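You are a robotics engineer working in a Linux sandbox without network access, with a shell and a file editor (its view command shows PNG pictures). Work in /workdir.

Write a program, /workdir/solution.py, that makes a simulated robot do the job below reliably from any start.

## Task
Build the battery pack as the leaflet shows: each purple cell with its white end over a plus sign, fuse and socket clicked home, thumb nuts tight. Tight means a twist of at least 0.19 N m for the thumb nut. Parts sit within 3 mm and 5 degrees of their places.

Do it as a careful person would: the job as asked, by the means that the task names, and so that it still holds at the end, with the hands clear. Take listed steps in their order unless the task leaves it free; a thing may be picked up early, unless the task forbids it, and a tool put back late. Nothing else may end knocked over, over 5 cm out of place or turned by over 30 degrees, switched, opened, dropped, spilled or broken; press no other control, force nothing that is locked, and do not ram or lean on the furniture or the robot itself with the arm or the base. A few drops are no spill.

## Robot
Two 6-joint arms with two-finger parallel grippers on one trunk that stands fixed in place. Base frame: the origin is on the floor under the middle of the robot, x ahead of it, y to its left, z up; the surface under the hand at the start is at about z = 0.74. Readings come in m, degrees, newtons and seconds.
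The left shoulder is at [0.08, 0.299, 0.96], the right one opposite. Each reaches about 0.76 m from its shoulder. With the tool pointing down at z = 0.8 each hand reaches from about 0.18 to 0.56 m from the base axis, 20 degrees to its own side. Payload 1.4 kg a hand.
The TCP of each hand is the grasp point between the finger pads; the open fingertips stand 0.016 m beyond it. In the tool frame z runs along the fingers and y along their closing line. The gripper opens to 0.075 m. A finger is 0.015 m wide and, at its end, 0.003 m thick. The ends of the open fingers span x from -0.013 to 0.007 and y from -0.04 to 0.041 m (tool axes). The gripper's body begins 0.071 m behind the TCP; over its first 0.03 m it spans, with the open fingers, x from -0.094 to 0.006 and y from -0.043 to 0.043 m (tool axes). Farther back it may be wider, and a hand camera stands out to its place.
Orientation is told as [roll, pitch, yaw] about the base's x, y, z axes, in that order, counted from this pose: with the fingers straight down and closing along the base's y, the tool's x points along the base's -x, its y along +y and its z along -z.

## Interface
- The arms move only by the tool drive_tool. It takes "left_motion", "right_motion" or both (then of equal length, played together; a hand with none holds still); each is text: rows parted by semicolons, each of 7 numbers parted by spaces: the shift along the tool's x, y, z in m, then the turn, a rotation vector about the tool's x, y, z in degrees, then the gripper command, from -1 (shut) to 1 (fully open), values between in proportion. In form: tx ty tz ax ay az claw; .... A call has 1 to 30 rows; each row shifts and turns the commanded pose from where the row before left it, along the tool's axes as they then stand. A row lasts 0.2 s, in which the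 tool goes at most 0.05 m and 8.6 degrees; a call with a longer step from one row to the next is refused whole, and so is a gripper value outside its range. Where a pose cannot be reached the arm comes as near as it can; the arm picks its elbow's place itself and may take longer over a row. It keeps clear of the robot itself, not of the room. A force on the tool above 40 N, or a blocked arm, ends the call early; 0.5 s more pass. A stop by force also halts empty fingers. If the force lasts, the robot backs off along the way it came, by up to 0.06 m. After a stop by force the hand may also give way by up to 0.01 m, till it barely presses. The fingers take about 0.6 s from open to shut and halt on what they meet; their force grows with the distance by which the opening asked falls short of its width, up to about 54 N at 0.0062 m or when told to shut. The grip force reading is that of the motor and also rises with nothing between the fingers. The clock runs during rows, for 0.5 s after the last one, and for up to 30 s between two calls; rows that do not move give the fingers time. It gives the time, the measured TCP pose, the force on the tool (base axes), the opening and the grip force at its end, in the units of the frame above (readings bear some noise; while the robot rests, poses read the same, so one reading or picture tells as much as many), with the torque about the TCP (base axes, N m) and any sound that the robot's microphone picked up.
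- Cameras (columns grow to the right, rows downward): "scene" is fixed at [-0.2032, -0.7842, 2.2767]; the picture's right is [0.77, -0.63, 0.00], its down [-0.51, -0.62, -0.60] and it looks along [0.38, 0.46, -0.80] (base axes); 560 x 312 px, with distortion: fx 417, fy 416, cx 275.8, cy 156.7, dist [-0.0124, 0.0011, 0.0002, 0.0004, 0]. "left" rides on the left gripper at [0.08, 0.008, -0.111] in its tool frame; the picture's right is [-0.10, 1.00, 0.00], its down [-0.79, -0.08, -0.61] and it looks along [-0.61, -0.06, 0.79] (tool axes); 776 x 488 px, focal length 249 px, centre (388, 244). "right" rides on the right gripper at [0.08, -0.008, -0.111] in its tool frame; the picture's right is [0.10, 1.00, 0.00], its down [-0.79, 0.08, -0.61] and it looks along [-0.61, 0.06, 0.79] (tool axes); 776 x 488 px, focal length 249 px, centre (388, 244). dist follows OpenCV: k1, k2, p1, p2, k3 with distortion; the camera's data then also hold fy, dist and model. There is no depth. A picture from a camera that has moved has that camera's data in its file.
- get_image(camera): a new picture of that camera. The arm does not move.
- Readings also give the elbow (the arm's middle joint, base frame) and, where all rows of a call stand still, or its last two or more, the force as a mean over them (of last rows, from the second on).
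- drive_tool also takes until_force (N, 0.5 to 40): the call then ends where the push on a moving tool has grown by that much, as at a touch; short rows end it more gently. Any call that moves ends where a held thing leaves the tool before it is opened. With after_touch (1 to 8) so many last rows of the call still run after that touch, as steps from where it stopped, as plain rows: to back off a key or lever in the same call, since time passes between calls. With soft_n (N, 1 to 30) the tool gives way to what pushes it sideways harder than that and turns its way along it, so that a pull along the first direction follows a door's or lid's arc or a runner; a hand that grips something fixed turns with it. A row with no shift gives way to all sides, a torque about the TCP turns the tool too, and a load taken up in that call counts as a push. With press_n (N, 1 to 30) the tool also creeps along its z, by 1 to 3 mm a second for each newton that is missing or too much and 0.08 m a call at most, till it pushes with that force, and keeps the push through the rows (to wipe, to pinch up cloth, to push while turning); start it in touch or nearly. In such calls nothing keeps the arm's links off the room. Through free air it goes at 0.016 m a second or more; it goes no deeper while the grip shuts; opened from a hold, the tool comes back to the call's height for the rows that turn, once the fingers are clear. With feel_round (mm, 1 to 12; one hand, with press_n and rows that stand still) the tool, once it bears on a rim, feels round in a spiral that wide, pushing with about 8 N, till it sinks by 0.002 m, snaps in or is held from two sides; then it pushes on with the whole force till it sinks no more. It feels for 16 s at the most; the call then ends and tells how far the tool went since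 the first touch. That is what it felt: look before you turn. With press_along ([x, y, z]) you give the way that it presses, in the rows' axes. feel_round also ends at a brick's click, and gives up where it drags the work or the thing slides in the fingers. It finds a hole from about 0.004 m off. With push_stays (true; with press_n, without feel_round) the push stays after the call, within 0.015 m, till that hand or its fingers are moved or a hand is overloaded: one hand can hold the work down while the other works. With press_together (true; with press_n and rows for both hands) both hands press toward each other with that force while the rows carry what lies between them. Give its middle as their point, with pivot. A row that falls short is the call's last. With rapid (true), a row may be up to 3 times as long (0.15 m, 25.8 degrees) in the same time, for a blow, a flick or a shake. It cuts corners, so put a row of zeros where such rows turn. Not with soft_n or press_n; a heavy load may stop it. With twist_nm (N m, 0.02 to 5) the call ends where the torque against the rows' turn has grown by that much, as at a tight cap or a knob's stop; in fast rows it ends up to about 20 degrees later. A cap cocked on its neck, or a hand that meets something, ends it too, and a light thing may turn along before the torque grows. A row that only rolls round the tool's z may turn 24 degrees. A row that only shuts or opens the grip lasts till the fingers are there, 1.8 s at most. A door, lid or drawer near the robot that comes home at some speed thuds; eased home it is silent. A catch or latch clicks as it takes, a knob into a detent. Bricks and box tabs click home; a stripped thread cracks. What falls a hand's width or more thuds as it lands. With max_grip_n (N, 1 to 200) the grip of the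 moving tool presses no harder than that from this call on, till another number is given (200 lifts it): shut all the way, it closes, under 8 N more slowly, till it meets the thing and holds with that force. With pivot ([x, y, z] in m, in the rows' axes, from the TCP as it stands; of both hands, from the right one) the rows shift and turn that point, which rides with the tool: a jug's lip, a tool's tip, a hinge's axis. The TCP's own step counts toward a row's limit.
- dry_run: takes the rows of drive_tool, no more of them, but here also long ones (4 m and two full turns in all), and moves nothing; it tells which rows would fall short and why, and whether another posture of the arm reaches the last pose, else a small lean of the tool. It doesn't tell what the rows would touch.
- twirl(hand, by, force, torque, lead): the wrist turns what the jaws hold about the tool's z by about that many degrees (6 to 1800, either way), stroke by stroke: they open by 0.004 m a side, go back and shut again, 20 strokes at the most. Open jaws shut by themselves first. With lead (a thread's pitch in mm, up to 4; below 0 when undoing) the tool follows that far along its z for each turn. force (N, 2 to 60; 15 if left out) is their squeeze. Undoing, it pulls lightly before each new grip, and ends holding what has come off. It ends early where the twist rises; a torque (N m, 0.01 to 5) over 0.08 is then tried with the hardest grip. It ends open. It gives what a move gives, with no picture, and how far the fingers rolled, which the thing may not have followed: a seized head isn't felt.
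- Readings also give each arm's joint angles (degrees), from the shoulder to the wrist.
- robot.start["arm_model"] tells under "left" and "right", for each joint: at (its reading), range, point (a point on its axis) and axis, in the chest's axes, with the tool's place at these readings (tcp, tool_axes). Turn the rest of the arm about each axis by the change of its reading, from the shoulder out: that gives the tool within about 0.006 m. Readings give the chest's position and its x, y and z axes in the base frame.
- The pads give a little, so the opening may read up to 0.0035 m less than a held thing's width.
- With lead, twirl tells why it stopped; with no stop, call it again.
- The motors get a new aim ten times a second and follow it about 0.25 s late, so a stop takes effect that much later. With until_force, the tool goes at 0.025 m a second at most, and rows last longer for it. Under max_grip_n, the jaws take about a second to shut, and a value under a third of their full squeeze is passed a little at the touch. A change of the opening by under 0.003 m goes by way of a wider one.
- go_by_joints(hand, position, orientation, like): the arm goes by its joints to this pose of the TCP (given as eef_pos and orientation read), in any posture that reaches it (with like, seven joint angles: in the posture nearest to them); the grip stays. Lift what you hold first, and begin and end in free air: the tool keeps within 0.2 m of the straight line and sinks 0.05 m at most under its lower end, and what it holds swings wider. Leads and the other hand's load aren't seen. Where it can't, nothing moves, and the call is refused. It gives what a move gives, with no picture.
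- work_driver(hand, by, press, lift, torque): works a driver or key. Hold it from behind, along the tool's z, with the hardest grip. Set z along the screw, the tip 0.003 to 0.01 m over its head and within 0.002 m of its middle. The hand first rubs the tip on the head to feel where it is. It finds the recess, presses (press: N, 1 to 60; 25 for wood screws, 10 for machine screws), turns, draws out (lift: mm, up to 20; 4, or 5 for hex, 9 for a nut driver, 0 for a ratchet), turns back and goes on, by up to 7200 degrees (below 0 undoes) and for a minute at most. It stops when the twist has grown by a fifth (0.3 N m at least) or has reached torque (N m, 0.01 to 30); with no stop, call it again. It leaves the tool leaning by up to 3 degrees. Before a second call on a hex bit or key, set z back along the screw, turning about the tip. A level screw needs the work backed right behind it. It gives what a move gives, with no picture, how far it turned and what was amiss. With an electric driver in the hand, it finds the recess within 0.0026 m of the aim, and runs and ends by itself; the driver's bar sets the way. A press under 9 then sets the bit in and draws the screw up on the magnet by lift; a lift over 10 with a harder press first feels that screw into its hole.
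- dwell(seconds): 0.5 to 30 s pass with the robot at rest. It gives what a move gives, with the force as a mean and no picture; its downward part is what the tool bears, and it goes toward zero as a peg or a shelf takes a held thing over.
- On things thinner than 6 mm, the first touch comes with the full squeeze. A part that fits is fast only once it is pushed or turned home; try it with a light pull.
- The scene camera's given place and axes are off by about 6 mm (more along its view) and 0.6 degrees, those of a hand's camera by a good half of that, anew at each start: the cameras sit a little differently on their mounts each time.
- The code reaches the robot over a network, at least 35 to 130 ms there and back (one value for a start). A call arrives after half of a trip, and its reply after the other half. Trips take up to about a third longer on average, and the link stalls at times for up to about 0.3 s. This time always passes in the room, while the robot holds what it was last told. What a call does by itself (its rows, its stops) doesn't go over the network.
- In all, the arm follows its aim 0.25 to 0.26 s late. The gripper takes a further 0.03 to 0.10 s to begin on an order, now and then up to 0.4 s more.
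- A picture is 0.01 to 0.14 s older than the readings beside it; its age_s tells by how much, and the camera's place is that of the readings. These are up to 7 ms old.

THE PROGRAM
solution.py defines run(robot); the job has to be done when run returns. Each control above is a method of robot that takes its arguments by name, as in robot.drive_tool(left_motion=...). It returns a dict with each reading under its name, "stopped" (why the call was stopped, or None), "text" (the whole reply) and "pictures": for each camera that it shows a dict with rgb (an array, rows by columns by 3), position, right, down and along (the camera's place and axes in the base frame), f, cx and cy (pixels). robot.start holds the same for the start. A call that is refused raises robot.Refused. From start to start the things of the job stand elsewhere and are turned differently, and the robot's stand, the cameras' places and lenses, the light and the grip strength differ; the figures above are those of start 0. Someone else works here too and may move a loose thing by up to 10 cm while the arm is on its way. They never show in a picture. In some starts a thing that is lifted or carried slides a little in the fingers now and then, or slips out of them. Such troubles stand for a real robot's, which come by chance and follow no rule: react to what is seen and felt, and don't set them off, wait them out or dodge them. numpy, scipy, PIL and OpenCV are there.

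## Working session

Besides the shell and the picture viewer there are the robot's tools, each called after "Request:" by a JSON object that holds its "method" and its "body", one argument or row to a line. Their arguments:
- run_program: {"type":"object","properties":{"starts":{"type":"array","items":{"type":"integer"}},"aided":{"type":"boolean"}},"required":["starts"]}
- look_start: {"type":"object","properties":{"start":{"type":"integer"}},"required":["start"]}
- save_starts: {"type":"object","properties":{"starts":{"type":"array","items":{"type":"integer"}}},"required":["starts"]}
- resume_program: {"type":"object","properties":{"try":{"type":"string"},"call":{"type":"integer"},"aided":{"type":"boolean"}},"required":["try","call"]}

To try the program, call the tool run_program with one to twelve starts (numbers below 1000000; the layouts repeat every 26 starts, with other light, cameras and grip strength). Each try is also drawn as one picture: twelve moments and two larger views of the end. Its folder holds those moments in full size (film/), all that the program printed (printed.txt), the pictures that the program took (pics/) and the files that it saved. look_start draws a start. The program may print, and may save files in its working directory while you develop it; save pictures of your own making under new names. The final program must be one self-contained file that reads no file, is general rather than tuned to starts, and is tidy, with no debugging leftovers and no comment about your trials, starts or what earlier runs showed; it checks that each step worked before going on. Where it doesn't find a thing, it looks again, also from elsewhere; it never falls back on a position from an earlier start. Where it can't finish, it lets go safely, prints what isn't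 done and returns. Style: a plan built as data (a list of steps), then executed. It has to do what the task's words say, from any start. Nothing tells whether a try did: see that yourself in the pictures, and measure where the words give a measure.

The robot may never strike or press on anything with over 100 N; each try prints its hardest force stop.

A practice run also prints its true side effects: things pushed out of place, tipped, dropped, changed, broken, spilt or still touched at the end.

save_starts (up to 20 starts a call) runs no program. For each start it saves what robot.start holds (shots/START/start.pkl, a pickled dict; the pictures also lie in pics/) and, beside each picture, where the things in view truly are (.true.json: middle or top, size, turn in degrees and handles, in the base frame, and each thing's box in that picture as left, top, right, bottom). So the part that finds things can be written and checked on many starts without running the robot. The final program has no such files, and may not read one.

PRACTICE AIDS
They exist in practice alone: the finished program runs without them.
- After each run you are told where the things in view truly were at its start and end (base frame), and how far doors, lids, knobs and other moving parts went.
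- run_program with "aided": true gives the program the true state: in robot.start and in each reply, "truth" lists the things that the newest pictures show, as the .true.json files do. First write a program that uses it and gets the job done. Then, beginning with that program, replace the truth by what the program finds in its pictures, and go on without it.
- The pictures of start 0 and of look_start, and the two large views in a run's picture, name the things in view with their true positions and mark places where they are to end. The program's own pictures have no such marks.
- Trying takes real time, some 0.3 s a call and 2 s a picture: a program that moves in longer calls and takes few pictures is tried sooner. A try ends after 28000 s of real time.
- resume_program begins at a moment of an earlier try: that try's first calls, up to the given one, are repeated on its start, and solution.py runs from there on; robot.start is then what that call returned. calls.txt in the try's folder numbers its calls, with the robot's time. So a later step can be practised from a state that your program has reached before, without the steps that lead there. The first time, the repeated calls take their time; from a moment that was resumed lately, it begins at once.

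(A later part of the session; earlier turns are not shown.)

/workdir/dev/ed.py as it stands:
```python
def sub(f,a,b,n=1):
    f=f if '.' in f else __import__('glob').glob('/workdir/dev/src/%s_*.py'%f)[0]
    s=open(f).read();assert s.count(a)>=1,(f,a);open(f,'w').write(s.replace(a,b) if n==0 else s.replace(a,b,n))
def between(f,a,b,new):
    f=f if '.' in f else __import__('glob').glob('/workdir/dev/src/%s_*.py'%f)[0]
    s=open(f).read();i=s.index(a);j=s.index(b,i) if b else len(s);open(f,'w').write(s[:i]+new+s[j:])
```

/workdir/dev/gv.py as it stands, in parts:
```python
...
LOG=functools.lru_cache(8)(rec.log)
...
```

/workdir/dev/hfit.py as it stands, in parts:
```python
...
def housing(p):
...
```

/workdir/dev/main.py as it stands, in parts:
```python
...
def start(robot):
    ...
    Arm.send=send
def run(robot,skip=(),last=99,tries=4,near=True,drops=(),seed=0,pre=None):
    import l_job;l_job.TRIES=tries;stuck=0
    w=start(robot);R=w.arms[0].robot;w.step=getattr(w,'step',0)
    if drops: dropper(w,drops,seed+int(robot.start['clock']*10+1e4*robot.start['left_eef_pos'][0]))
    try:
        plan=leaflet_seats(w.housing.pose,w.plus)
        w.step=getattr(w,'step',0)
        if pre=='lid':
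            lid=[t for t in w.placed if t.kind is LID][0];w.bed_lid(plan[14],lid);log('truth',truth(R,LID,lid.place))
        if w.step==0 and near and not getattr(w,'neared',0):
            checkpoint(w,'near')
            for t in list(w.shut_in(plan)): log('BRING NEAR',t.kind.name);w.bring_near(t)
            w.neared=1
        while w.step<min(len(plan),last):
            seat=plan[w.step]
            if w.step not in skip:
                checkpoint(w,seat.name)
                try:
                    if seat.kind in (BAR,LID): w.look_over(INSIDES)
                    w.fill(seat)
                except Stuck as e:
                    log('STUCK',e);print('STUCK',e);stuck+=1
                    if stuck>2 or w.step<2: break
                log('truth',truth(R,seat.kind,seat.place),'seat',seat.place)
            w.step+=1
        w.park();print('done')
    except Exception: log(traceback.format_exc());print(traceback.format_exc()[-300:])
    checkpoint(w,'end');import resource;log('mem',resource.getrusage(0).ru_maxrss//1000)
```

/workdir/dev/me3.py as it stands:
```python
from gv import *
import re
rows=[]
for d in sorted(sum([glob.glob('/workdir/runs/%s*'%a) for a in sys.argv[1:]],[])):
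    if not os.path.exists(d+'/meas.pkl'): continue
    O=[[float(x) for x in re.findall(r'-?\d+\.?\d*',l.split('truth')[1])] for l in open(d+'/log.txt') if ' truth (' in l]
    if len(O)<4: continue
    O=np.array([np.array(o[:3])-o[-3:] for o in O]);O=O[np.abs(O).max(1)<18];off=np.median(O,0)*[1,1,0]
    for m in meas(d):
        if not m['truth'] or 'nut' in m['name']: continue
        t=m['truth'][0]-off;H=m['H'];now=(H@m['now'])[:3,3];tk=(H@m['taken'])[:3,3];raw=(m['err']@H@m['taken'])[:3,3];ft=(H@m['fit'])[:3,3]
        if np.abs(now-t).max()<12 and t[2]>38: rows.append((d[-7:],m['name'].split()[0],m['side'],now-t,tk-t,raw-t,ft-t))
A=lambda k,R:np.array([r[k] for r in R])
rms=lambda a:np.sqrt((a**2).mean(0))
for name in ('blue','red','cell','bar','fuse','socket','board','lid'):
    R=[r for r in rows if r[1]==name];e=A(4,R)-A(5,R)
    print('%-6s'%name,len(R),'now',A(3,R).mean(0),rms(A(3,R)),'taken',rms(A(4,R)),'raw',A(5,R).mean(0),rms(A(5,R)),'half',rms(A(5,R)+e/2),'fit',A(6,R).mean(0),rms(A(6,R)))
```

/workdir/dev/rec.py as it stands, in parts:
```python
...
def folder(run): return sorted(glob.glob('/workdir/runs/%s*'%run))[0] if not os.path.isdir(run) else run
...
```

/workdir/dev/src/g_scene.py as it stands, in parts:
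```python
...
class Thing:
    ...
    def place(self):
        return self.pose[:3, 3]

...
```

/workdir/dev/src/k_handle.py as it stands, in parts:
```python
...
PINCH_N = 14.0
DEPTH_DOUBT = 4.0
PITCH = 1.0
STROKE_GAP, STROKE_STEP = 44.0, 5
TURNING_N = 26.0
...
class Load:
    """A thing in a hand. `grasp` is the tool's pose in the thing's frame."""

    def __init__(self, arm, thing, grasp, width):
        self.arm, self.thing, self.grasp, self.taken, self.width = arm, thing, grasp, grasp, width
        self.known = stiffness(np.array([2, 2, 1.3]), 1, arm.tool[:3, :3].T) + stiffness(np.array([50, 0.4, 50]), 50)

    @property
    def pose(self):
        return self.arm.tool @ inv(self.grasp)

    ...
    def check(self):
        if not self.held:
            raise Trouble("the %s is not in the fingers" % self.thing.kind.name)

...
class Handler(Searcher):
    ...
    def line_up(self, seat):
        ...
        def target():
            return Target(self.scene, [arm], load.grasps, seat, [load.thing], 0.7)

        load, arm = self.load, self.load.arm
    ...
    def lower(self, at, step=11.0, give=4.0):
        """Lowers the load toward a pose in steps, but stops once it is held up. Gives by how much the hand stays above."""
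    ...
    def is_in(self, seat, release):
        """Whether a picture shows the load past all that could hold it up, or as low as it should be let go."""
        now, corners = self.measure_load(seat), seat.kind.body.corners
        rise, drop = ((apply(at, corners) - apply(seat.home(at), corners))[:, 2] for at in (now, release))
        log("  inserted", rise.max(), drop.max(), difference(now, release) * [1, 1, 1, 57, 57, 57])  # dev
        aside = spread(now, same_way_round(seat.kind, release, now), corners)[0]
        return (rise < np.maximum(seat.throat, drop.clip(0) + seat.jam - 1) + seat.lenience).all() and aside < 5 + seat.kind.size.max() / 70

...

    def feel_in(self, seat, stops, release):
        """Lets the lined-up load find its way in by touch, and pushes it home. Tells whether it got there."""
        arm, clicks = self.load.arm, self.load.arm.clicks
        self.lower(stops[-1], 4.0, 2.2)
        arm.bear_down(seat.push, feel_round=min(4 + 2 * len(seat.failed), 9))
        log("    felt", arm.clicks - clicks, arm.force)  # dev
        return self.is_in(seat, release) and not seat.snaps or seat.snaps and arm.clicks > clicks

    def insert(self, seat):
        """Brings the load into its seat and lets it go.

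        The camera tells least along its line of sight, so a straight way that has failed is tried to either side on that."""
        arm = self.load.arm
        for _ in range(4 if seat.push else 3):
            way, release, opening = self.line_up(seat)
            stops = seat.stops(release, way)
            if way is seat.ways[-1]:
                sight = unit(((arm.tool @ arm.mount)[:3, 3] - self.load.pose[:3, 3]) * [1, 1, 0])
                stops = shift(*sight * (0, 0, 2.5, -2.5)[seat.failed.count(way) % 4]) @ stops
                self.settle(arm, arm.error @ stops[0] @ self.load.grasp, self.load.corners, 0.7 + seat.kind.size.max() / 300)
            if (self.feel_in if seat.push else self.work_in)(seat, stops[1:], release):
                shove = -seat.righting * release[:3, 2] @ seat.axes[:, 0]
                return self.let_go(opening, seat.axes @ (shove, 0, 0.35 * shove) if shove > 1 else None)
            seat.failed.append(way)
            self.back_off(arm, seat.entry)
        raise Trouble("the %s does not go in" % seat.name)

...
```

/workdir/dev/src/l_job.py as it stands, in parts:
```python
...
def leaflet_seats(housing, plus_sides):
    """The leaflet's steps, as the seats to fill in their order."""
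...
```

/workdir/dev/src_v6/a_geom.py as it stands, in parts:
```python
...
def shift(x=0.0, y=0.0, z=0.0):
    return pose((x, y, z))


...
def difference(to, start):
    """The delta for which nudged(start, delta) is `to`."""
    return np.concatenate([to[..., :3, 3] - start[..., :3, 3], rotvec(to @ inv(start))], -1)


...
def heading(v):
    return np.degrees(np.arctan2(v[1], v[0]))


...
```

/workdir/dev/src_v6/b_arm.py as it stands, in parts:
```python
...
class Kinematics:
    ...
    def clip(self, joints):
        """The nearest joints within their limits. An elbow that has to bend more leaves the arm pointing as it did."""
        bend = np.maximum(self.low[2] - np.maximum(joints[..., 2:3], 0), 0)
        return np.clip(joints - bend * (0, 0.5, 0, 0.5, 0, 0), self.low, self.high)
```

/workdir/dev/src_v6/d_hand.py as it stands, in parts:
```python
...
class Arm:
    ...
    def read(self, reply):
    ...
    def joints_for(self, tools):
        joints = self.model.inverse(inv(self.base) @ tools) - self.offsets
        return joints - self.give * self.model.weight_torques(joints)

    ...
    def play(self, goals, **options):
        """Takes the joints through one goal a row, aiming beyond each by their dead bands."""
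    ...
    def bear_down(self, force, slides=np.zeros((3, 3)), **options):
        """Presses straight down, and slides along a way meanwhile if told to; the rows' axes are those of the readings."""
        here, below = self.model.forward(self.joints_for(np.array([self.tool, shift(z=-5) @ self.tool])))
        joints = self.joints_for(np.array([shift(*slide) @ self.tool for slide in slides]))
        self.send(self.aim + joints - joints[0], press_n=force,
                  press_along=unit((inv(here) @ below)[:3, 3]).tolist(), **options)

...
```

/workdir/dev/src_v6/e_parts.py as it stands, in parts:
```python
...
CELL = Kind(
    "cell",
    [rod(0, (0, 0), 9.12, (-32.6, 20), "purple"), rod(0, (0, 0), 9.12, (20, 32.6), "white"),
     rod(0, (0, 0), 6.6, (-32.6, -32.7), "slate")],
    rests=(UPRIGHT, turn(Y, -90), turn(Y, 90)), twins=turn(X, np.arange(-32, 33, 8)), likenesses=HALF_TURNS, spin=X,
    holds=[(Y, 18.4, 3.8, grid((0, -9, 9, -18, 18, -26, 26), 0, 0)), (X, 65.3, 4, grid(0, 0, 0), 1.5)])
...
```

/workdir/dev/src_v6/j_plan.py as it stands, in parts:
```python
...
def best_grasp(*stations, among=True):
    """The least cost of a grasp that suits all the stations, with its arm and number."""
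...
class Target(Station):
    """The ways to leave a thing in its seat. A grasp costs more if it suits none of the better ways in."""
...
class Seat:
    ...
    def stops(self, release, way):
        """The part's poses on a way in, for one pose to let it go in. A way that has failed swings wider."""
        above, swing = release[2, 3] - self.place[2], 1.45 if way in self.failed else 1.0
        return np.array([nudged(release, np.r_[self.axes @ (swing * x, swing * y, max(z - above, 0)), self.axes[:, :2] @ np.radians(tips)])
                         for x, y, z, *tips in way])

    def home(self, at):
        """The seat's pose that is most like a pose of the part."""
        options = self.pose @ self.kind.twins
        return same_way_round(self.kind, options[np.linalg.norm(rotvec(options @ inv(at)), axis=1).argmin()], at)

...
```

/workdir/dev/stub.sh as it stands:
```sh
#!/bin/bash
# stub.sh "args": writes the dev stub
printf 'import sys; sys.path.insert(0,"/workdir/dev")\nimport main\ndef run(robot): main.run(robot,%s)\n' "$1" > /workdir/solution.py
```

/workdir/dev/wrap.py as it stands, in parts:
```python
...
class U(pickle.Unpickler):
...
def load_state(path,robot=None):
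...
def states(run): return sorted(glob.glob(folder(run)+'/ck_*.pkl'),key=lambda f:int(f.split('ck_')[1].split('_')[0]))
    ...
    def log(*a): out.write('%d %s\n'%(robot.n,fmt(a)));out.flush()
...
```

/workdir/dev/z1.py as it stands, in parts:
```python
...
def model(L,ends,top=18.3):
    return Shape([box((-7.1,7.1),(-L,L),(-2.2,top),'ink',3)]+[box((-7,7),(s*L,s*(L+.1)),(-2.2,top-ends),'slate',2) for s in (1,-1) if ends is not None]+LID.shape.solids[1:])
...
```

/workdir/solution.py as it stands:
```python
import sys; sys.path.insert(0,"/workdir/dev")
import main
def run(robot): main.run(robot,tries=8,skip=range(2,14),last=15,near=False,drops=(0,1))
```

View /workdir/v/a.png

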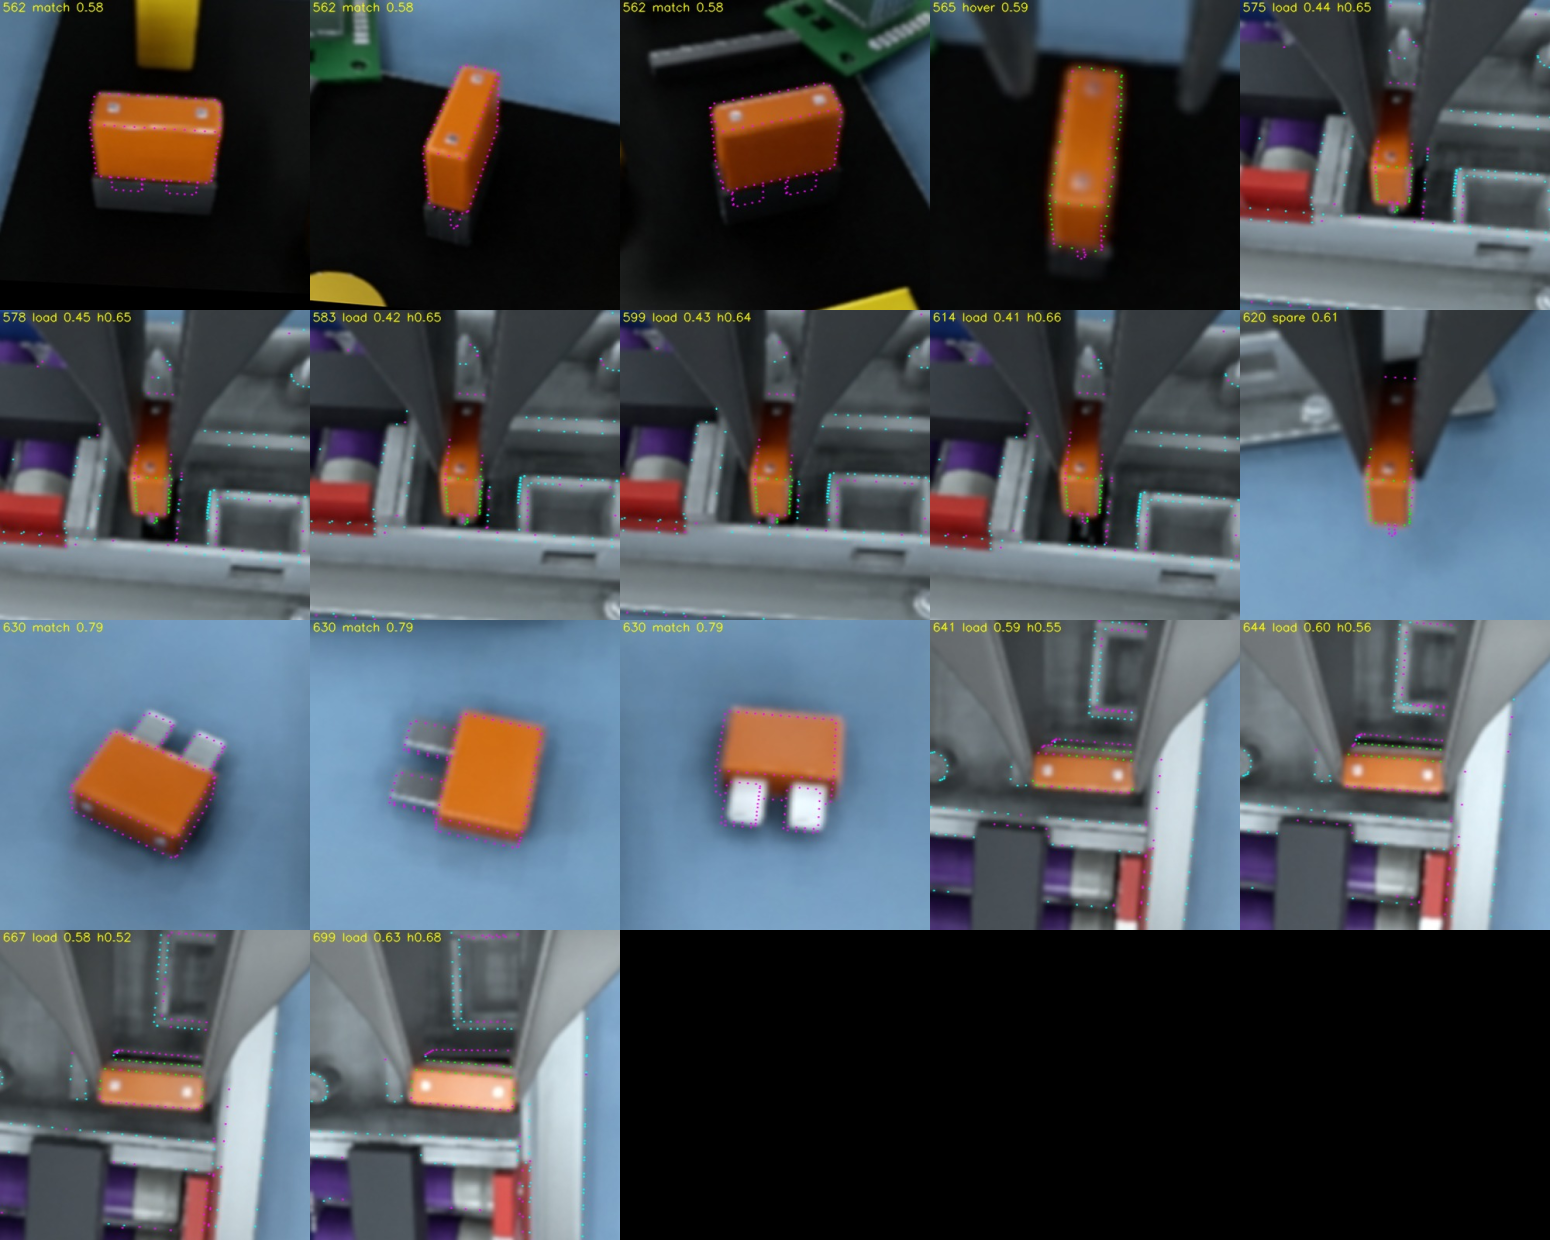

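```bash
cd /workdir/dev; cat > t7.py <<'E'
from gv import *
import glob,os,collections
D=collections.defaultdict(list)
for run in sorted(os.path.basename(p) for p in glob.glob('/workdir/runs/03[134]_*')):
    try: w=load_state(states(run)[-1])
    except Exception as e: continue
    L=LOG(run);seats=leaflet_seats(w.housing.pose,w.plus)
    T=[l[2]['truth'] for l in L if isinstance(l[2],dict) and l[2].get('truth')]
    R={}
    for s in seats:
        key={'blue plate':'plate','red plate':'plate'}.get(s.kind.name,s.kind.name)
        for t in T[::-1]:
            c=[np.array(x['centre'])*1e3-[0,0,740] for x in t if key in x['name']]
            c=[x for x in c if np.linalg.norm((x-s.place)[:2])<(22 if s.kind is not CELL else 16) and abs(x[2]-s.place[2]+s.thread)<2.5]
            if c: R[s.name]=(s.place,c);break
    base=[n for n in R if 'cell' not in n]
    if len(base)<5: continue
    A=np.array([R[n][0] for n in base]);B=np.array([R[n][1][0] for n in base])
    a,b=A[:,:2]-A[:,:2].mean(0),B[:,:2]-B[:,:2].mean(0);th=np.arctan2((a[:,0]*b[:,1]-a[:,1]*b[:,0]).sum(),(a*b).sum());M=np.array([[np.cos(th),-np.sin(th)],[np.sin(th),np.cos(th)]])
    res=b-a@M.T
    for n,r in zip(base,res): D[n].append(r)
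    if run=='033_start13':
        s=seats[11];print('13 fuse seat in truth',(s.place[:2]-A[:,:2].mean(0))@M.T+B[:,:2].mean(0))
for n,r in D.items(): print(n,len(r),np.mean(r,0).round(2),np.std(r,0).round(2))
E
python t7.py; grep -n "fuse\|FUSE" src/e_parts.py | head; sed -n 13,62p src/e_parts.py; python me3.py 033 2>&1 | tail -20
```

```text
13 fuse seat in truth [ 395.7 -256.6]
blue plate 10 [0.2 0. ] [0.4 0.5]
red plate 10 [ 0.3 -0. ] [0.4 0.4]
bar 9 [-0.2 -0.4] [0.2 0.4]
fuse 9 [ 0.6 -0.1] [0.6 0.3]
socket 10 [-0.1  0.3] [0.9 0.3]
board 10 [-0.6  0.6] [1.4 0.9]
lid 5 [ 0.1 -0.5] [0.6 0.4]
thumb nut 1 5 [-0.5 -1.1] [0.4 0.5]
thumb nut 3 2 [0.  0.9] [0.  0.1]
thumb nut 2 1 [0.4 1.5] [0. 0.]
156:FUSE = Kind(
157:    "fuse",
def housing_shape():
    solids = [box((-58.4, 58.4), (-176.2, 176.2), (0, 3), "base", 6),
              box((-40, 40), (-131, 130.9), (3, FLOOR), "floor", 0),
              box((-42.9, 42.9), (139.1, 157.2), (3, 41.4), "plastic", 3),
              box((-42.9, 42.9), (-157.2, -131), (3, 41.4), "plastic", 3),
              box((-42.9, 42.9), (130.9, 139.1), (3, 26.5), "plastic"),
              box((-40, 40), (-54.7, -50), (FLOOR, 26.5), "plastic"),
              box((-40, 40), (-58.3, -54.7), (FLOOR, 34.8), "plastic"),
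              box((0, 4.9), (-124.8, -64.6), (FLOOR, 19.5), "plastic"),
              box((-36.4, -8), (-80, -74.7), (FLOOR, 20.3), "ink", 2),
              box((-36.4, -8), (-74.5, -69.2), (FLOOR, 20.3), "ink", 2),
              box((-40, -19.6), (-91.4, -89.2), (FLOOR, 23.8), "plastic", 2),
              box((-40, -19.6), (-118.3, -116.1), (FLOOR, 23.8), "plastic", 2),
              box((-21.8, -19.6), (-118.3, -89.2), (FLOOR, 23.8), "plastic", 2)]
    for s, paint in ((1, "blue"), (-1, "red")):
        solids += [box((s * 40.9, s * 42.9), (-131, 130.9), (3, 29.7), "plastic", 5),
                   box((s * 39.8, s * 41), (-131, 130.9), (3, 28.2), "plastic", 0),
                   box((s * 40.9, s * 43), (-50, 130.9), (26.9, 29.8), paint, 5),
                   box((s * 39.7, s * 39.8), (-50, 130.9), (20.6, 28), paint, 5),
                   box((s * 10.8, s * 42.9), (130.9, 139.1), (26.5, 41.5), "plastic", 3),
                   box((s * 10.8, s * 40), (-54.7, -50), (26.5, 34.7), "plastic", 3),
                   box((-50, 50), (s * 158, s * 169.5), (3, 15.1), "ink")]
        solids += [box((s * 43.5, s * 55), (t * 133.7, t * 158), (3, 15.1), "ink") for t in (1, -1)]
    solids += [rod(2, stud, 2.95, (41.4, 59), "steel", 2) for stud in STUDS]
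    for y in (-68.3, -120.6):
        solids += [rod(2, (31, y), 4.8, (FLOOR, 19.5), "plastic", 2), rod(2, (31, y), 1.8, (19.5, 27), "plastic", 0)]
    solids += [box((-32.4, 32.4), (y - 1.2, y + 1.2), (FLOOR, 17.4), "plastic", 5)
               for y in np.r_[CELL_YS + 11.11, CELL_YS[-1] - 11.11]]
    for y, s in zip(CELL_YS, PLUS_SIDES):
        solids += [box((s * 4.2, s * 31), (y - 7.9, y + 7.9), (FLOOR, FLOOR + 0.1), "ink", 3),
                   box((s * 8.4, s * 18.9), (y - 1.2, y + 1.2), (FLOOR, FLOOR + 0.15), "white", 2.5),
                   box((s * 12.4, s * 14.8), (y - 5.3, y + 5.3), (FLOOR, FLOOR + 0.2), "white", 2.5)]
    return Shape(solids)


HOUSING = housing_shape()
MARKS = np.array([(s * x, y) for y, s in zip(CELL_YS, PLUS_SIDES) for x in (22, 27)])
HOUSING_PATTERN = (
    (1, (GREY, PALE), 41, grid((-36, -12, 12, 36), (-150, -137, 143, 152))),
    (1, (BLACK, DARK), 14, np.vstack([grid(np.arange(-45, 46, 15), (-164, 164)), grid(-50, (-150, -140, 140, 150))])),
    (1.5, (BLACK, DARK), 8, MARKS),
    (1, (GREY, PALE), 8, MARKS * (-1, 1)),
    (0.7, (RED,), 30, grid(-42, np.arange(-46, 128, 8))),
    (-1, (BENCH,), 20, grid((-30, 0, 25), np.arange(-150, 151, 30))),
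    (0.7, (BENCH,), 0, grid(-72, np.arange(-150, 151, 20))))


# ---------------------------------------------------------------- the parts
# Each has its origin in its middle, and its axes as they are when it sits in the housing.

blue   9 now [ 1.  -0.7  0.7] [1.2 1.2 1.4] taken [1.3 1.5 2. ] raw [ 0.8  1.7 -1.3] [1.3 3.  2.4] half [1.2 2.1 2.1] fit [ 1.3 -0.6  1.7] [1.6 1.9 2.2]
red    11 now [-0.4  0.7  0.6] [0.8 1.6 0.8] taken [0.7 1.  1.3] raw [-0.5  0.4  0.7] [0.8 1.6 1.3] half [0.6 1.1 1.3] fit [0.  0.4 0.6] [1.2 2.1 0.9]
cell   72 now [-0.3  0.1 -0.3] [1.8 0.9 1.4] taken [1.7 0.9 1.6] raw [-0.1 -0.4 -0.7] [1.7 2.  1.7] half [1.7 1.3 1.6] fit [-1.   0.5  0.3] [2.2 1.8 1.5]
bar    24 now [0.2 0.8 3.6] [2.3 2.3 4.4] taken [2.3 2.2 4.4] raw [0.4 0.3 1.8] [2.  2.1 2.6] half [2.  1.9 3.4] fit [0.3 1.3 5.5] [3.2 3.4 6.5]
fuse   32 now [-1.3 -0.8 -1.2] [1.9 1.  2.6] taken [1.8 0.8 2.8] raw [-1.6  0.2 -2.1] [1.8 1.2 4. ] half [1.8 0.9 3.3] fit [-1.4 -1.1  0.4] [2.3 1.7 1.4]
socket 33 now [ 0.2 -0.7 -0.3] [1.6 1.3 1. ] taken [1.7 1.4 1. ] raw [ 0.2 -2.1 -0.9] [2.3 2.5 1.3] half [1.9 1.8 1. ] fit [0.4 1.4 0.7] [3.3 3.4 3.8]
board  16 now [-0.5 -0.9  1. ] [1.8 1.3 1.5] taken [1.7 1.7 1.2] raw [-0.6 -2.2 -0.4] [1.9 2.5 1.8] half [1.7 1.9 1.3] fit [-1.1 -0.5  2.4] [2.  2.3 2.9]
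lid    31 now [0.1 0.  1. ] [0.8 1.7 2.3] taken [0.8 1.1 2.9] raw [-0.2 -1.5  1. ] [0.8 1.9 2.1] half [0.6 1.3 2.4] fit [ 0.6 -0.6  1.3] [1.5 2.8 3.7]
```

```bash
cd /workdir/dev; cat fe.py; cat > t8.py <<'E'
from gv import *
import glob,os,collections,re
name=sys.argv[1];key=name
for run in sorted(os.path.basename(p) for p in glob.glob('/workdir/runs/0[23]*_*')):
    if run<'028' or run.startswith(('032','035')): continue
    try: w=load_state(states(run)[-1]);L=LOG(run)
    except Exception as e: continue
    lines=open(folder(run)+'/log.txt').read().split('\n');step='';ev=[]
    for l in lines:
        if '=====' in l: step=l.split('=====')[1].split(' t ')[0].strip()
        if step==name and ' felt ' in l: ev.append((int(l.split()[0]),l.split()[2]))
    if not ev: continue
    def tr(n):
        while not any(key in t['name'] for t in L[n][2].get('truth') or []): n-=1
        t=[t for t in L[n][2]['truth'] if key in t['name']][0];return np.r_[np.array(t['centre'])*1e3-[0,0,740],t.get('yaw',0),t.get('tilt',0)]
    try: end=tr(len(L)-1)
    except Exception: continue
    if run=='033_start13' and name=='fuse': end=np.array([395.7,-256.6,27,-90,0])
    print(run,'end',end,'yawH %.1f'%heading(w.housing.pose[:3,0]))
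    for n,c in ev:
        a,b=tr(n-1)-end,tr(n)-end;a[3]=(a[3]+90)%180-90;b[3]=(b[3]+90)%180-90
        print('   ',n,c,a,b,'%.0fs'%(L[n][2]['clock']-L[n-1][2]['clock']),L[n][1].get('feel_round'),'gap',L[n][2][('left' if 'left_motion' in L[n][1] else 'right')+'_finger_gap'])
E
python t8.py fuse
```

```text
"""python fe.py runs-prefix: all feel_round calls: part, duration, way gone, height before (inserted) """
import rec,sys,re,glob,numpy as np
for d in sorted(sum([glob.glob('/workdir/runs/%s*'%a) for a in sys.argv[2:]],[])):
    run=d.split('/')[-1]
    try: lines=open(d+'/log.txt').read().split('\n');L=rec.log(run)
    except Exception: continue
    n0=int(lines[0].split()[0]) if 'resume' in open(d+'/calls.txt').read() else 0
    part=None;out=[]
    for i,l in enumerate(lines):
        if '=====' in l: part=l.split('=====')[1].split(' t ')[0].strip()
        if ' felt ' in l and part and re.search(sys.argv[1],part):
            n=int(l.split()[0])-n0
            while L[n][0]!='drive_tool' or 'feel_round' not in L[n][1]: n-=1
            dt=L[n][2]['clock']-L[n-1][2]['clock'];t=L[n][2]['text'];m=re.search(r'first touch: \[(.*?)\]',t)
            ins=next((x for x in lines[i:i+5] if 'inserted' in x),'? ? ?').split()
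            why=[x for x in t.split('\n') if not x.startswith(("stops so far","left_","right_","chest","clock","left joints","right joints","the right tool went","the left tool went"))]
            out.append('%s %d %.0fs %s rise %s %s'%(part[:6],n+n0,dt,np.round(np.array(eval(m.group(1)))*1e3,1).tolist() if m else '',ins[2][:4],' '.join(why)[:40]))
    if out: print(run,' | '.join(out))
030_start3 end [ 446. -107.   27.   90.    2.] yawH 0.4
    155 0 [-2.  7.  5.  1. -1.] [ 0. 13. -2.  0.  4.] 18s 4 gap 0.0247
    182 1 [-1.  0.  5.  0.  1.] [-1.  0.  0.  0.  1.] 3s 4 gap 0.0081
030_start5 end [396. -57.  27.  90.   0.] yawH 0.5
    157 1 [0. 1. 6. 0. 4.] [0. 0. 0. 1. 2.] 4s 4 gap 0.0247
030_start6 end [446.  -6.  27.  90.   0.] yawH 0.3
    204 0 [1. 5. 5. 0. 1.] [ 3.  8. -2.  3.  7.] 18s 4 gap 0.0247
    301 1 [ 0. -1.  8. -1.  1.] [ 0. -1.  0.  0.  1.] 4s 4 gap 0.0248
030_start7 end [ 446. -207.   27.   90.    0.] yawH -1.0
    152 1 [ 0.  0.  6. -1.  1.] [ 0.  0.  0. -1.  6.] 3s 4 gap 0.0249
030_start8 end [ 446. -257.   27.   90.    0.] yawH -0.4
    160 1 [1. 0. 6. 0. 1.] [ 1.  0.  0. -1.  4.] 4s 4 gap 0.0244
030_start9 end [ 496. -157.   27.   90.    0.] yawH -1.7
    188 1 [ 0.  1.  6. -1.  1.] [ 0.  0.  0. -1.  5.] 6s 4 gap 0.0246
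031_start0 end [546. -57.  27.  90.   0.] yawH -0.1
    1162 1 [ 1.  1.  6. -1.  0.] [ 1. -1.  0.  0.  6.] 3s 4 gap 0.0247
031_start1 end [ 546. -107.   27.   90.    0.] yawH -1.1
    761 0 [ 0.  5. 11.  1.  1.] [ 1.  9. -2.  2.  9.] 18s 4 gap 0.0244
    776 1 [ 1. -1.  9.  1.  1.] [ 1. -1.  0.  0.  7.] 4s 4 gap 0.0244
031_start10 end [ 496. -157.   27.   90.    1.] yawH -1.4
    829 1 [0. 0. 5. 0. 2.] [1. 0. 0. 0. 2.] 3s 4 gap 0.0248
031_start2 end [547. -57.  27.  90.   0.] yawH -0.3
    565 1 [-3.  1. 11.  2.  1.] [0. 0. 0. 1. 5.] 4s 4 gap 0.025
033_start13 end [ 395.7 -256.6   27.   -90.     0. ] yawH -1.2
    582 0 [-1.7  0.6 10.  -1.   1. ] [-1.7  0.6 10.  -2.   1. ] 17s 4 gap 0.0077
    598 0 [-2.7  0.6 10.  -1.   0. ] [-2.7  0.6 10.  -2.   2. ] 17s 4 gap 0.0077
    613 0 [ 3.3  0.6 10.   0.   0. ] [ 3.3  0.6 10.   0.   1. ] 17s 4 gap 0.0077
    666 0 [ 1.3  0.6 12.   1.   2. ] [ 0.3  0.6 10.   1.   1. ] 18s 4 gap 0.0248
    698 0 [-1.7 -3.4 14.  -1.   3. ] [-4.7 -2.4 16.  -5.  11. ] 14s 4 gap 0.0246
    710 0 [ 1.3  3.6 13.   0.   2. ] [ 7.3 -1.4 12.  -5.   2. ] 17s 4 gap 0.0246
    721 0 [ 1.3 -0.4 15.  -1.   3. ] [ 7.3 -3.4 15.  -6.   4. ] 18s 4 gap 0.0246
    759 0 [-1.7 -2.4 13.   0.   3. ] [-3.7 -3.4 14.   1.   3. ] 18s 4 gap 0.0246
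033_start14 end [ 546. -207.   27.   90.    1.] yawH -1.1
    658 1 [-1.  1.  6.  0.  2.] [ 0.  0.  0. -1.  4.] 4s 4 gap 0.0248
033_start16 end [ 546. -106.   27.   90.    0.] yawH 0.7
    876 1 [0. 0. 6. 0. 1.] [ 0. -1.  0.  0.  7.] 4s 4 gap 0.025
033_start17 end [497. -57.  27. -90.   0.] yawH 1.1
    839 1 [-1.  0.  5.  0.  0.] [-1.  0.  0.  0.  1.] 3s 4 gap 0.0078
033_start18 end [ 547. -157.   27.  -90.    2.] yawH -0.9
    477 1 [0. 0. 6. 0. 0.] [ 0.  0.  0. -1.  2.] 3s 4 gap 0.0077
034_start20 end [ 396. -107.   27.   90.    0.] yawH 0.6
    782 1 [ 0.  1.  8. -2.  0.] [0. 0. 0. 0. 4.] 3s 4 gap 0.0251
```

```bash
cd /workdir/dev; python t8.py socket; python t8.py board; python fe.py "nut" 031 033 034 035 | tr '|' '\n' | cut -c1-90
```

```text
030_start3 end [ 437. -136.   26.  -90.    0.] yawH 0.4
    214 1 [0. 0. 4. 0. 0.] [-1.  0.  0.  0.  1.] 3s 4 gap 0.0209
030_start5 end [387. -86.  26. -91.   0.] yawH 0.5
    186 1 [0. 0. 4. 1. 0.] [0. 0. 0. 1. 1.] 4s 4 gap 0.021
030_start6 end [436. -36.  26. -90. 180.] yawH 0.3
    372 0 [ 1. -1.  1.  0. -1.] [ 1. -1.  1.  0. -2.] 17s 4 gap 0.0211
030_start7 end [ 436. -236.   26.  -90.    0.] yawH -1.0
    252 1 [0. 0. 5. 0. 0.] [0. 0. 0. 0. 0.] 3s 4 gap 0.0209
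030_start8 end [ 437. -286.   26.  -90.    0.] yawH -0.4
    222 0 [ 5.  5. 16.  0.  3.] [-2.  6. 16.  1.  4.] 6s 4 gap 0.0209
    235 1 [1. 0. 5. 0. 1.] [2. 0. 0. 0. 1.] 2s 4 gap 0.0209
030_start9 end [ 486. -186.   26.  -90.    0.] yawH -1.7
    225 1 [0. 0. 4. 0. 0.] [0. 0. 0. 0. 1.] 3s 4 gap 0.0207
031_start0 end [537. -85.  26. -90.   0.] yawH -0.1
    1200 1 [-1.  0.  6. -1.  4.] [-1.  0.  1. -1.  4.] 3s 4 gap 0.0149
031_start1 end [ 536. -136.   26.  -90.    0.] yawH -1.1
    831 1 [1. 1. 6. 0. 0.] [1. 0. 0. 0. 0.] 3s 4 gap 0.0212
031_start10 end [ 487. -186.   26.  -90.    0.] yawH -1.4
    863 1 [-3.  0. 22.  0.  0.] [1. 1. 0. 0. 3.] 4s 4 gap 0.0209
031_start2 end [538. -86.  26. -90.   1.] yawH -0.3
    601 1 [-2.  1.  6.  0.  2.] [-1.  1.  0.  0.  2.] 3s 4 gap 0.0211
033_start13 end [ 387. -286.   26.  -90.    0.] yawH -1.2
    806 1 [-1.  1.  4.  0.  0.] [-1.  0.  0.  0.  0.] 3s 4 gap 0.021
033_start14 end [ 537. -236.   26.  -91.    0.] yawH -1.1
    698 1 [0. 0. 4. 1. 0.] [0. 0. 0. 1. 0.] 3s 4 gap 0.0208
033_start16 end [ 537. -135.   26.  -90.    0.] yawH 0.7
    921 0 [ 3. -1. 15.  1.  7.] [ 3. -2. 15.  0.  8.] 17s 4 gap 0.015
    944 0 [ 3.  0. 15.  0.  7.] [ 4.  0. 15. -1.  8.] 17s 4 gap 0.0149
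    965 0 [ 4. -5. 16.  1.  6.] [ 5. -5. 16.  1.  6.] 17s 4 gap 0.0149
    1001 1 [ 0. -1.  8.  1.  0.] [ 1. -1.  0.  1.  0.] 4s 4 gap 0.0207
033_start17 end [488. -86.  27. -90.   2.] yawH 1.1
    921 0 [  0.   4.  20.   0. 126.] [ -5.   6.  13.  -2. 117.] 4s 4 gap 0.0209
    939 0 [ -1.   0.  18.   0. 126.] [ -6.   1.  12.  -2. 117.] 4s 4 gap 0.0209
    956 0 [  7.   1.  20.   1. 126.] [ 10.   8.  15.   1. 115.] 7s 4 gap 0.0209
    1063 1 [-1.  0.  4.  1. -1.] [-1.  0.  0.  1. -1.] 4s 4 gap 0.0211
033_start18 end [ 537. -186.   26.  -90.    1.] yawH -0.9
    530 1 [ 0.  0. 11.  1.  0.] [0. 0. 0. 1. 0.] 4s 4 gap 0.021
034_start20 end [ 386. -136.   26.  -90.    2.] yawH 0.6
    854 1 [1. 0. 4. 0. 0.] [1. 0. 0. 0. 0.] 3s 4 gap 0.021
030_start3 end [ 486. -127.   32.  -90.    0.] yawH 0.4
    312 0 [2. 0. 8. 0. 1.] [-1.  1.  0.  0.  0.] 9s 4 gap 0.0231
030_start6 end [486. -27.  32. -89.   0.] yawH 0.3
    453 0 [1. 1. 4. 0. 6.] [ 1.  0.  3. -1.  6.] 17s 4 gap 0.023
030_start7 end [ 485. -227.   32.  -90.    0.] yawH -1.0
    281 0 [ 1. -2.  8. -1.  0.] [ 1.  1.  0. -1.  0.] 6s 4 gap 0.0192
030_start8 end [ 486. -276.   32.  -90.    0.] yawH -0.4
    276 0 [ 1. -1.  0.  0.  1.] [ 1. -1.  1.  0.  3.] 17s 4 gap 0.0228
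030_start9 end [ 536. -176.   32.  -90.    0.] yawH -1.7
    254 0 [-1. -1.  1.  0.  1.] [ 0. -1.  0.  0.  1.] 17s 4 gap 0.0191
031_start0 end [585. -76.  32. -90.   0.] yawH -0.1
    1220 0 [4. 0. 8. 0. 1.] [2. 0. 0. 0. 1.] 8s 4 gap 0.0234
031_start1 end [ 586. -126.   32.  -90.    0.] yawH -1.1
    859 0 [0. 0. 0. 0. 0.] [1. 0. 0. 0. 2.] 18s 4 gap 0.0229
031_start10 end [ 535. -176.   32.  -90.    0.] yawH -1.4
    888 0 [ 2. -3.  8.  0.  1.] [ 2. -1.  1.  0.  2.] 4s 4 gap 0.0189
031_start2 end [587. -76.  32. -90.   0.] yawH -0.3
    640 0 [-1.  0.  0.  0.  0.] [0. 0. 0. 0. 1.] 17s 4 gap 0.0232
033_start13 end [ 435. -276.   32.  -90.    0.] yawH -1.2
    842 0 [ 1.  0.  0. -1.  2.] [ 2.  0.  1. -1.  3.] 17s 4 gap 0.0189
033_start14 end [ 586. -227.   32.  -90.    0.] yawH -1.1
    724 0 [0. 0. 0. 0. 0.] [0. 0. 1. 0. 2.] 17s 4 gap 0.0233
033_start16 end [ 586. -127.   32.  -89.    0.] yawH 0.7
    1031 0 [ 2. -1.  9. -1.  2.] [12. -2. 11.  1.  4.] 11s 4 gap 0.0189
    1072 0 [-1.  0.  1. -2.  1.] [ 0.  0.  1. -1.  2.] 17s 4 gap 0.0229
033_start18 end [ 587. -177.   32.  -90.    0.] yawH -0.9
    587 0 [-1.  0.  0.  0.  1.] [0. 1. 0. 0. 0.] 17s 4 gap 0.023
034_start20 end [ 436. -126.   32.  -90.    0.] yawH 0.6
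    919 0 [0. 0. 0. 1. 1.] [0. 0. 1. 0. 1.] 17s 4 gap 0.0228
031_start1 thumb  1023 8s [-3.3, 0.5, -8.5] rise 0.73 stopped in row 3 (left hand): it san
 thumb  1155 17s [0.6, -0.1, -1.4] rise 0.35  
 thumb  1271 7s [-3.1, -2.9, -7.9] rise 4.36 stopped in row 3 (right hand): it sank a 
 thumb  1292 14s [-2.1, -2.2, -8.3] rise 3.06 stopped in row 3 (right hand): it sank a 
 thumb  1431 18s [-0.2, 1.2, -2.0] rise 0.51 
031_start10 thumb  958 17s [-1.8, 0.1, -1.4] rise 1.30  
 thumb  1080 17s [0.2, 0.0, -0.9] rise -1.1  
 thumb  1192 18s [-1.2, -1.4, -7.9] rise 0.90 stopped in row 3 (right hand): it sank a 
 thumb  1298 17s [0.4, 0.0, -1.9] rise 0.48 
033_start13 thumb  915 17s [0.3, -0.2, -0.5] rise 0.81  
 thumb  1036 10s [0.5, 2.0, -8.3] rise 0.39 stopped in row 3 (right hand): it sank a 
 thumb  1160 17s [-0.1, -0.3, -1.5] rise -1.1  
 thumb  1280 17s [0.1, -0.3, -2.1] rise -0.6 
033_start14 thumb  789 17s [1.4, 0.8, -4.9] rise 4.70  
 thumb  806 8s [1.4, 5.5, -5.3] rise 4.32 stopped in row 3 (right hand): it sank a 
 thumb  818 17s [0.9, 2.2, -0.1] rise 4.11  
 thumb  852 13s [-3.9, 1.5, -9.0] rise 1.82 stopped in row 3 (left hand): it sank an 
 thumb  989 17s [0.6, -0.2, -1.4] rise 1.07  
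 thumb  1110 17s [0.9, -0.5, 0.0] rise 9.98  
 thumb  1133 17s [0.6, 0.0, -0.9] rise 2.19  
 thumb  1301 17s [0.5, 0.0, -1.5] rise -0.2 
033_start16 thumb  1225 17s [-1.5, 1.4, -1.7] rise 1.01  
 thumb  1356 10s [1.9, -1.4, -8.0] rise 1.75 stopped in row 3 (right hand): it sank a 
 thumb  1460 8s [-2.4, -1.6, -8.4] rise 4.12 stopped in row 3 (right hand): it sank a 
 thumb  1478 18s [-0.5, -2.0, 0.0] rise 12.8  
 thumb  1499 15s [-0.6, 4.2, -8.2] rise 2.81 stopped in row 3 (right hand): it sank a 
 thumb  1618 18s [-0.8, -1.5, -1.7] rise -0.5 
033_start17 thumb  1500 10s [4.0, -1.1, -7.7] rise 0.99 stopped in row 3 (left hand): it s
 thumb  1613 17s [-0.9, -0.5, -4.4] rise 5.28  
 thumb  1631 17s [3.4, -0.4, -4.2] rise 5.06  
 thumb  1650 17s [2.1, 0.9, 0.0] rise 9.49  
 thumb  1679 17s [0.9, -0.3, 0.2] rise 4.32  
 thumb  1696 17s [-6.6, 4.4, -4.4] rise 4.00  
 thumb  1713 17s [0.6, -0.8, 0.0] rise 9.27  
 thumb  1741 17s [0.7, -0.4, -0.1] rise 8.67  
 thumb  1760 17s [0.5, -0.5, 0.0] rise 8.40  
 thumb  1776 17s [0.7, -0.3, 0.1] rise 3.65  
 thumb  1846 17s [0.5, -0.2, 0.1] rise 9.38  
 thumb  1859 17s [1.3, 1.1, -4.2] rise 4.58  
 thumb  1876 17s [0.6, -0.2, 0.0] rise 8.66  
 thumb  1909 18s [0.1, -1.5, -4.0] rise 4.67  
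 thumb  1925 17s [0.5, -0.3, 0.0] rise 5.10  
 thumb  1942 17s [-2.4, 1.8, -4.5] rise 4.91 Traceback (most recent call last):
  File "/workdir/dev/fe.py", line 13, in <module>
    while L[n][0]!='drive_tool' or 'feel_round' not in L[n][1]: n-=1
          ~^^^
IndexError: list index out of range
```

```bash
cd /workdir/dev; cat > e4.py <<'E'
from ed import *
sub('k','''    """A thing in a hand. `grasp` is the tool's pose in the thing's frame."""
''','''    """A thing in a hand. `grasp` is the tool's pose in the thing's frame; `held_up`, the tool's height when it last bore on a seat."""
''')
sub('k','''self.width = arm, thing, grasp, grasp, width
''','''self.width, self.held_up = arm, thing, grasp, grasp, width, None
''')
sub('k','''            return Target(self.scene, [arm], load.grasps, seat, [load.thing], 0.7)
''','''            roomy = Target(self.scene, [arm], load.grasps, seat, [load.thing], 0.7)
            return roomy if best_grasp(roomy)[0] < np.inf else Target(self.scene, [arm], load.grasps, seat, [load.thing], 2.5)
''')
between('k','    def feel_in(self','    def insert(self','''    def peck(self, at):
        """Taps the load down at spots ever farther round a pose, till it sinks below where it was held up before."""
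        load, arm = self.load, self.load.arm
        tool, last = arm.error @ at @ load.grasp, arm.meant
        tool[2, 3] = last[2, 3] = load.held_up
        for k in range(PECKS):
            spot = shift(*0.8 * np.sqrt(k) * np.array([np.cos(2.4 * k), np.sin(2.4 * k), 0])) @ tool
            tools = [shift(z=z) @ last for z in (1, 4)] + [shift(z=z) @ spot for z in (4, 4, 2, -0.5, -3, -5)]
            free, last = arm.play(arm.model.clip(arm.joints_for(np.array(tools)))), spot
            log("    peck", k, difference(arm.tool, tool)[:3], arm.force)  # dev
            if not free or arm.tool[2, 3] < load.held_up - 2:
                break
        load.check()

    def feel_in(self, seat, stops, release):
        """Lets the lined-up load find its way in by touch, and pushes it home. Tells whether it got there."""
        load, arm, clicks = self.load, self.load.arm, self.load.arm.clicks
        if load.held_up is None:
            self.lower(stops[-1], 4.0, 2.2)
        else:
            self.peck(stops[-1])
        load.held_up = arm.tool[2, 3]
        arm.bear_down(seat.push, feel_round=min(4 + 2 * len(seat.failed), 9))
        log("    felt", arm.clicks - clicks, arm.force)  # dev
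        return self.is_in(seat, release) and not seat.snaps or seat.snaps and arm.clicks > clicks

''')
sub('k','''DEPTH_DOUBT = 4.0
''','''DEPTH_DOUBT = 4.0
PECKS = 22
''')
sub('main.py','pre=None):','pre=None,bias=0,loose=False):')
sub('main.py',"        w.step=getattr(w,'step',0)\n        if pre","""        w.step=getattr(w,'step',0)
        if bias:
            rnd=np.random.default_rng(int(1e4*robot.start['left_eef_pos'][0]))
            for s in plan:
                if s.push:
                    a=rnd.uniform(0,7);b=bias*np.array([np.cos(a),np.sin(a),0]) if s.kind is not FUSE else np.array([0,rnd.choice([-2,2]),0])
                    s.pose=shift(*b)@s.pose;s.place=s.pose[:3,3];log('BIAS',s.name,b)
        if loose:
            for s in plan: s.thread=0
        if pre""")
E
python e4.py; python -c "
from gv import *
print('ok')"; ./stub.sh "tries=6,skip=range(0,11),near=False,drops=(11,12,13,15,17),bias=2.5,loose=True"; cat ../solution.py
```

```text
ok
import sys; sys.path.insert(0,"/workdir/dev")
import main
def run(robot): main.run(robot,tries=6,skip=range(0,11),near=False,drops=(11,12,13,15,17),bias=2.5,loose=True)
```

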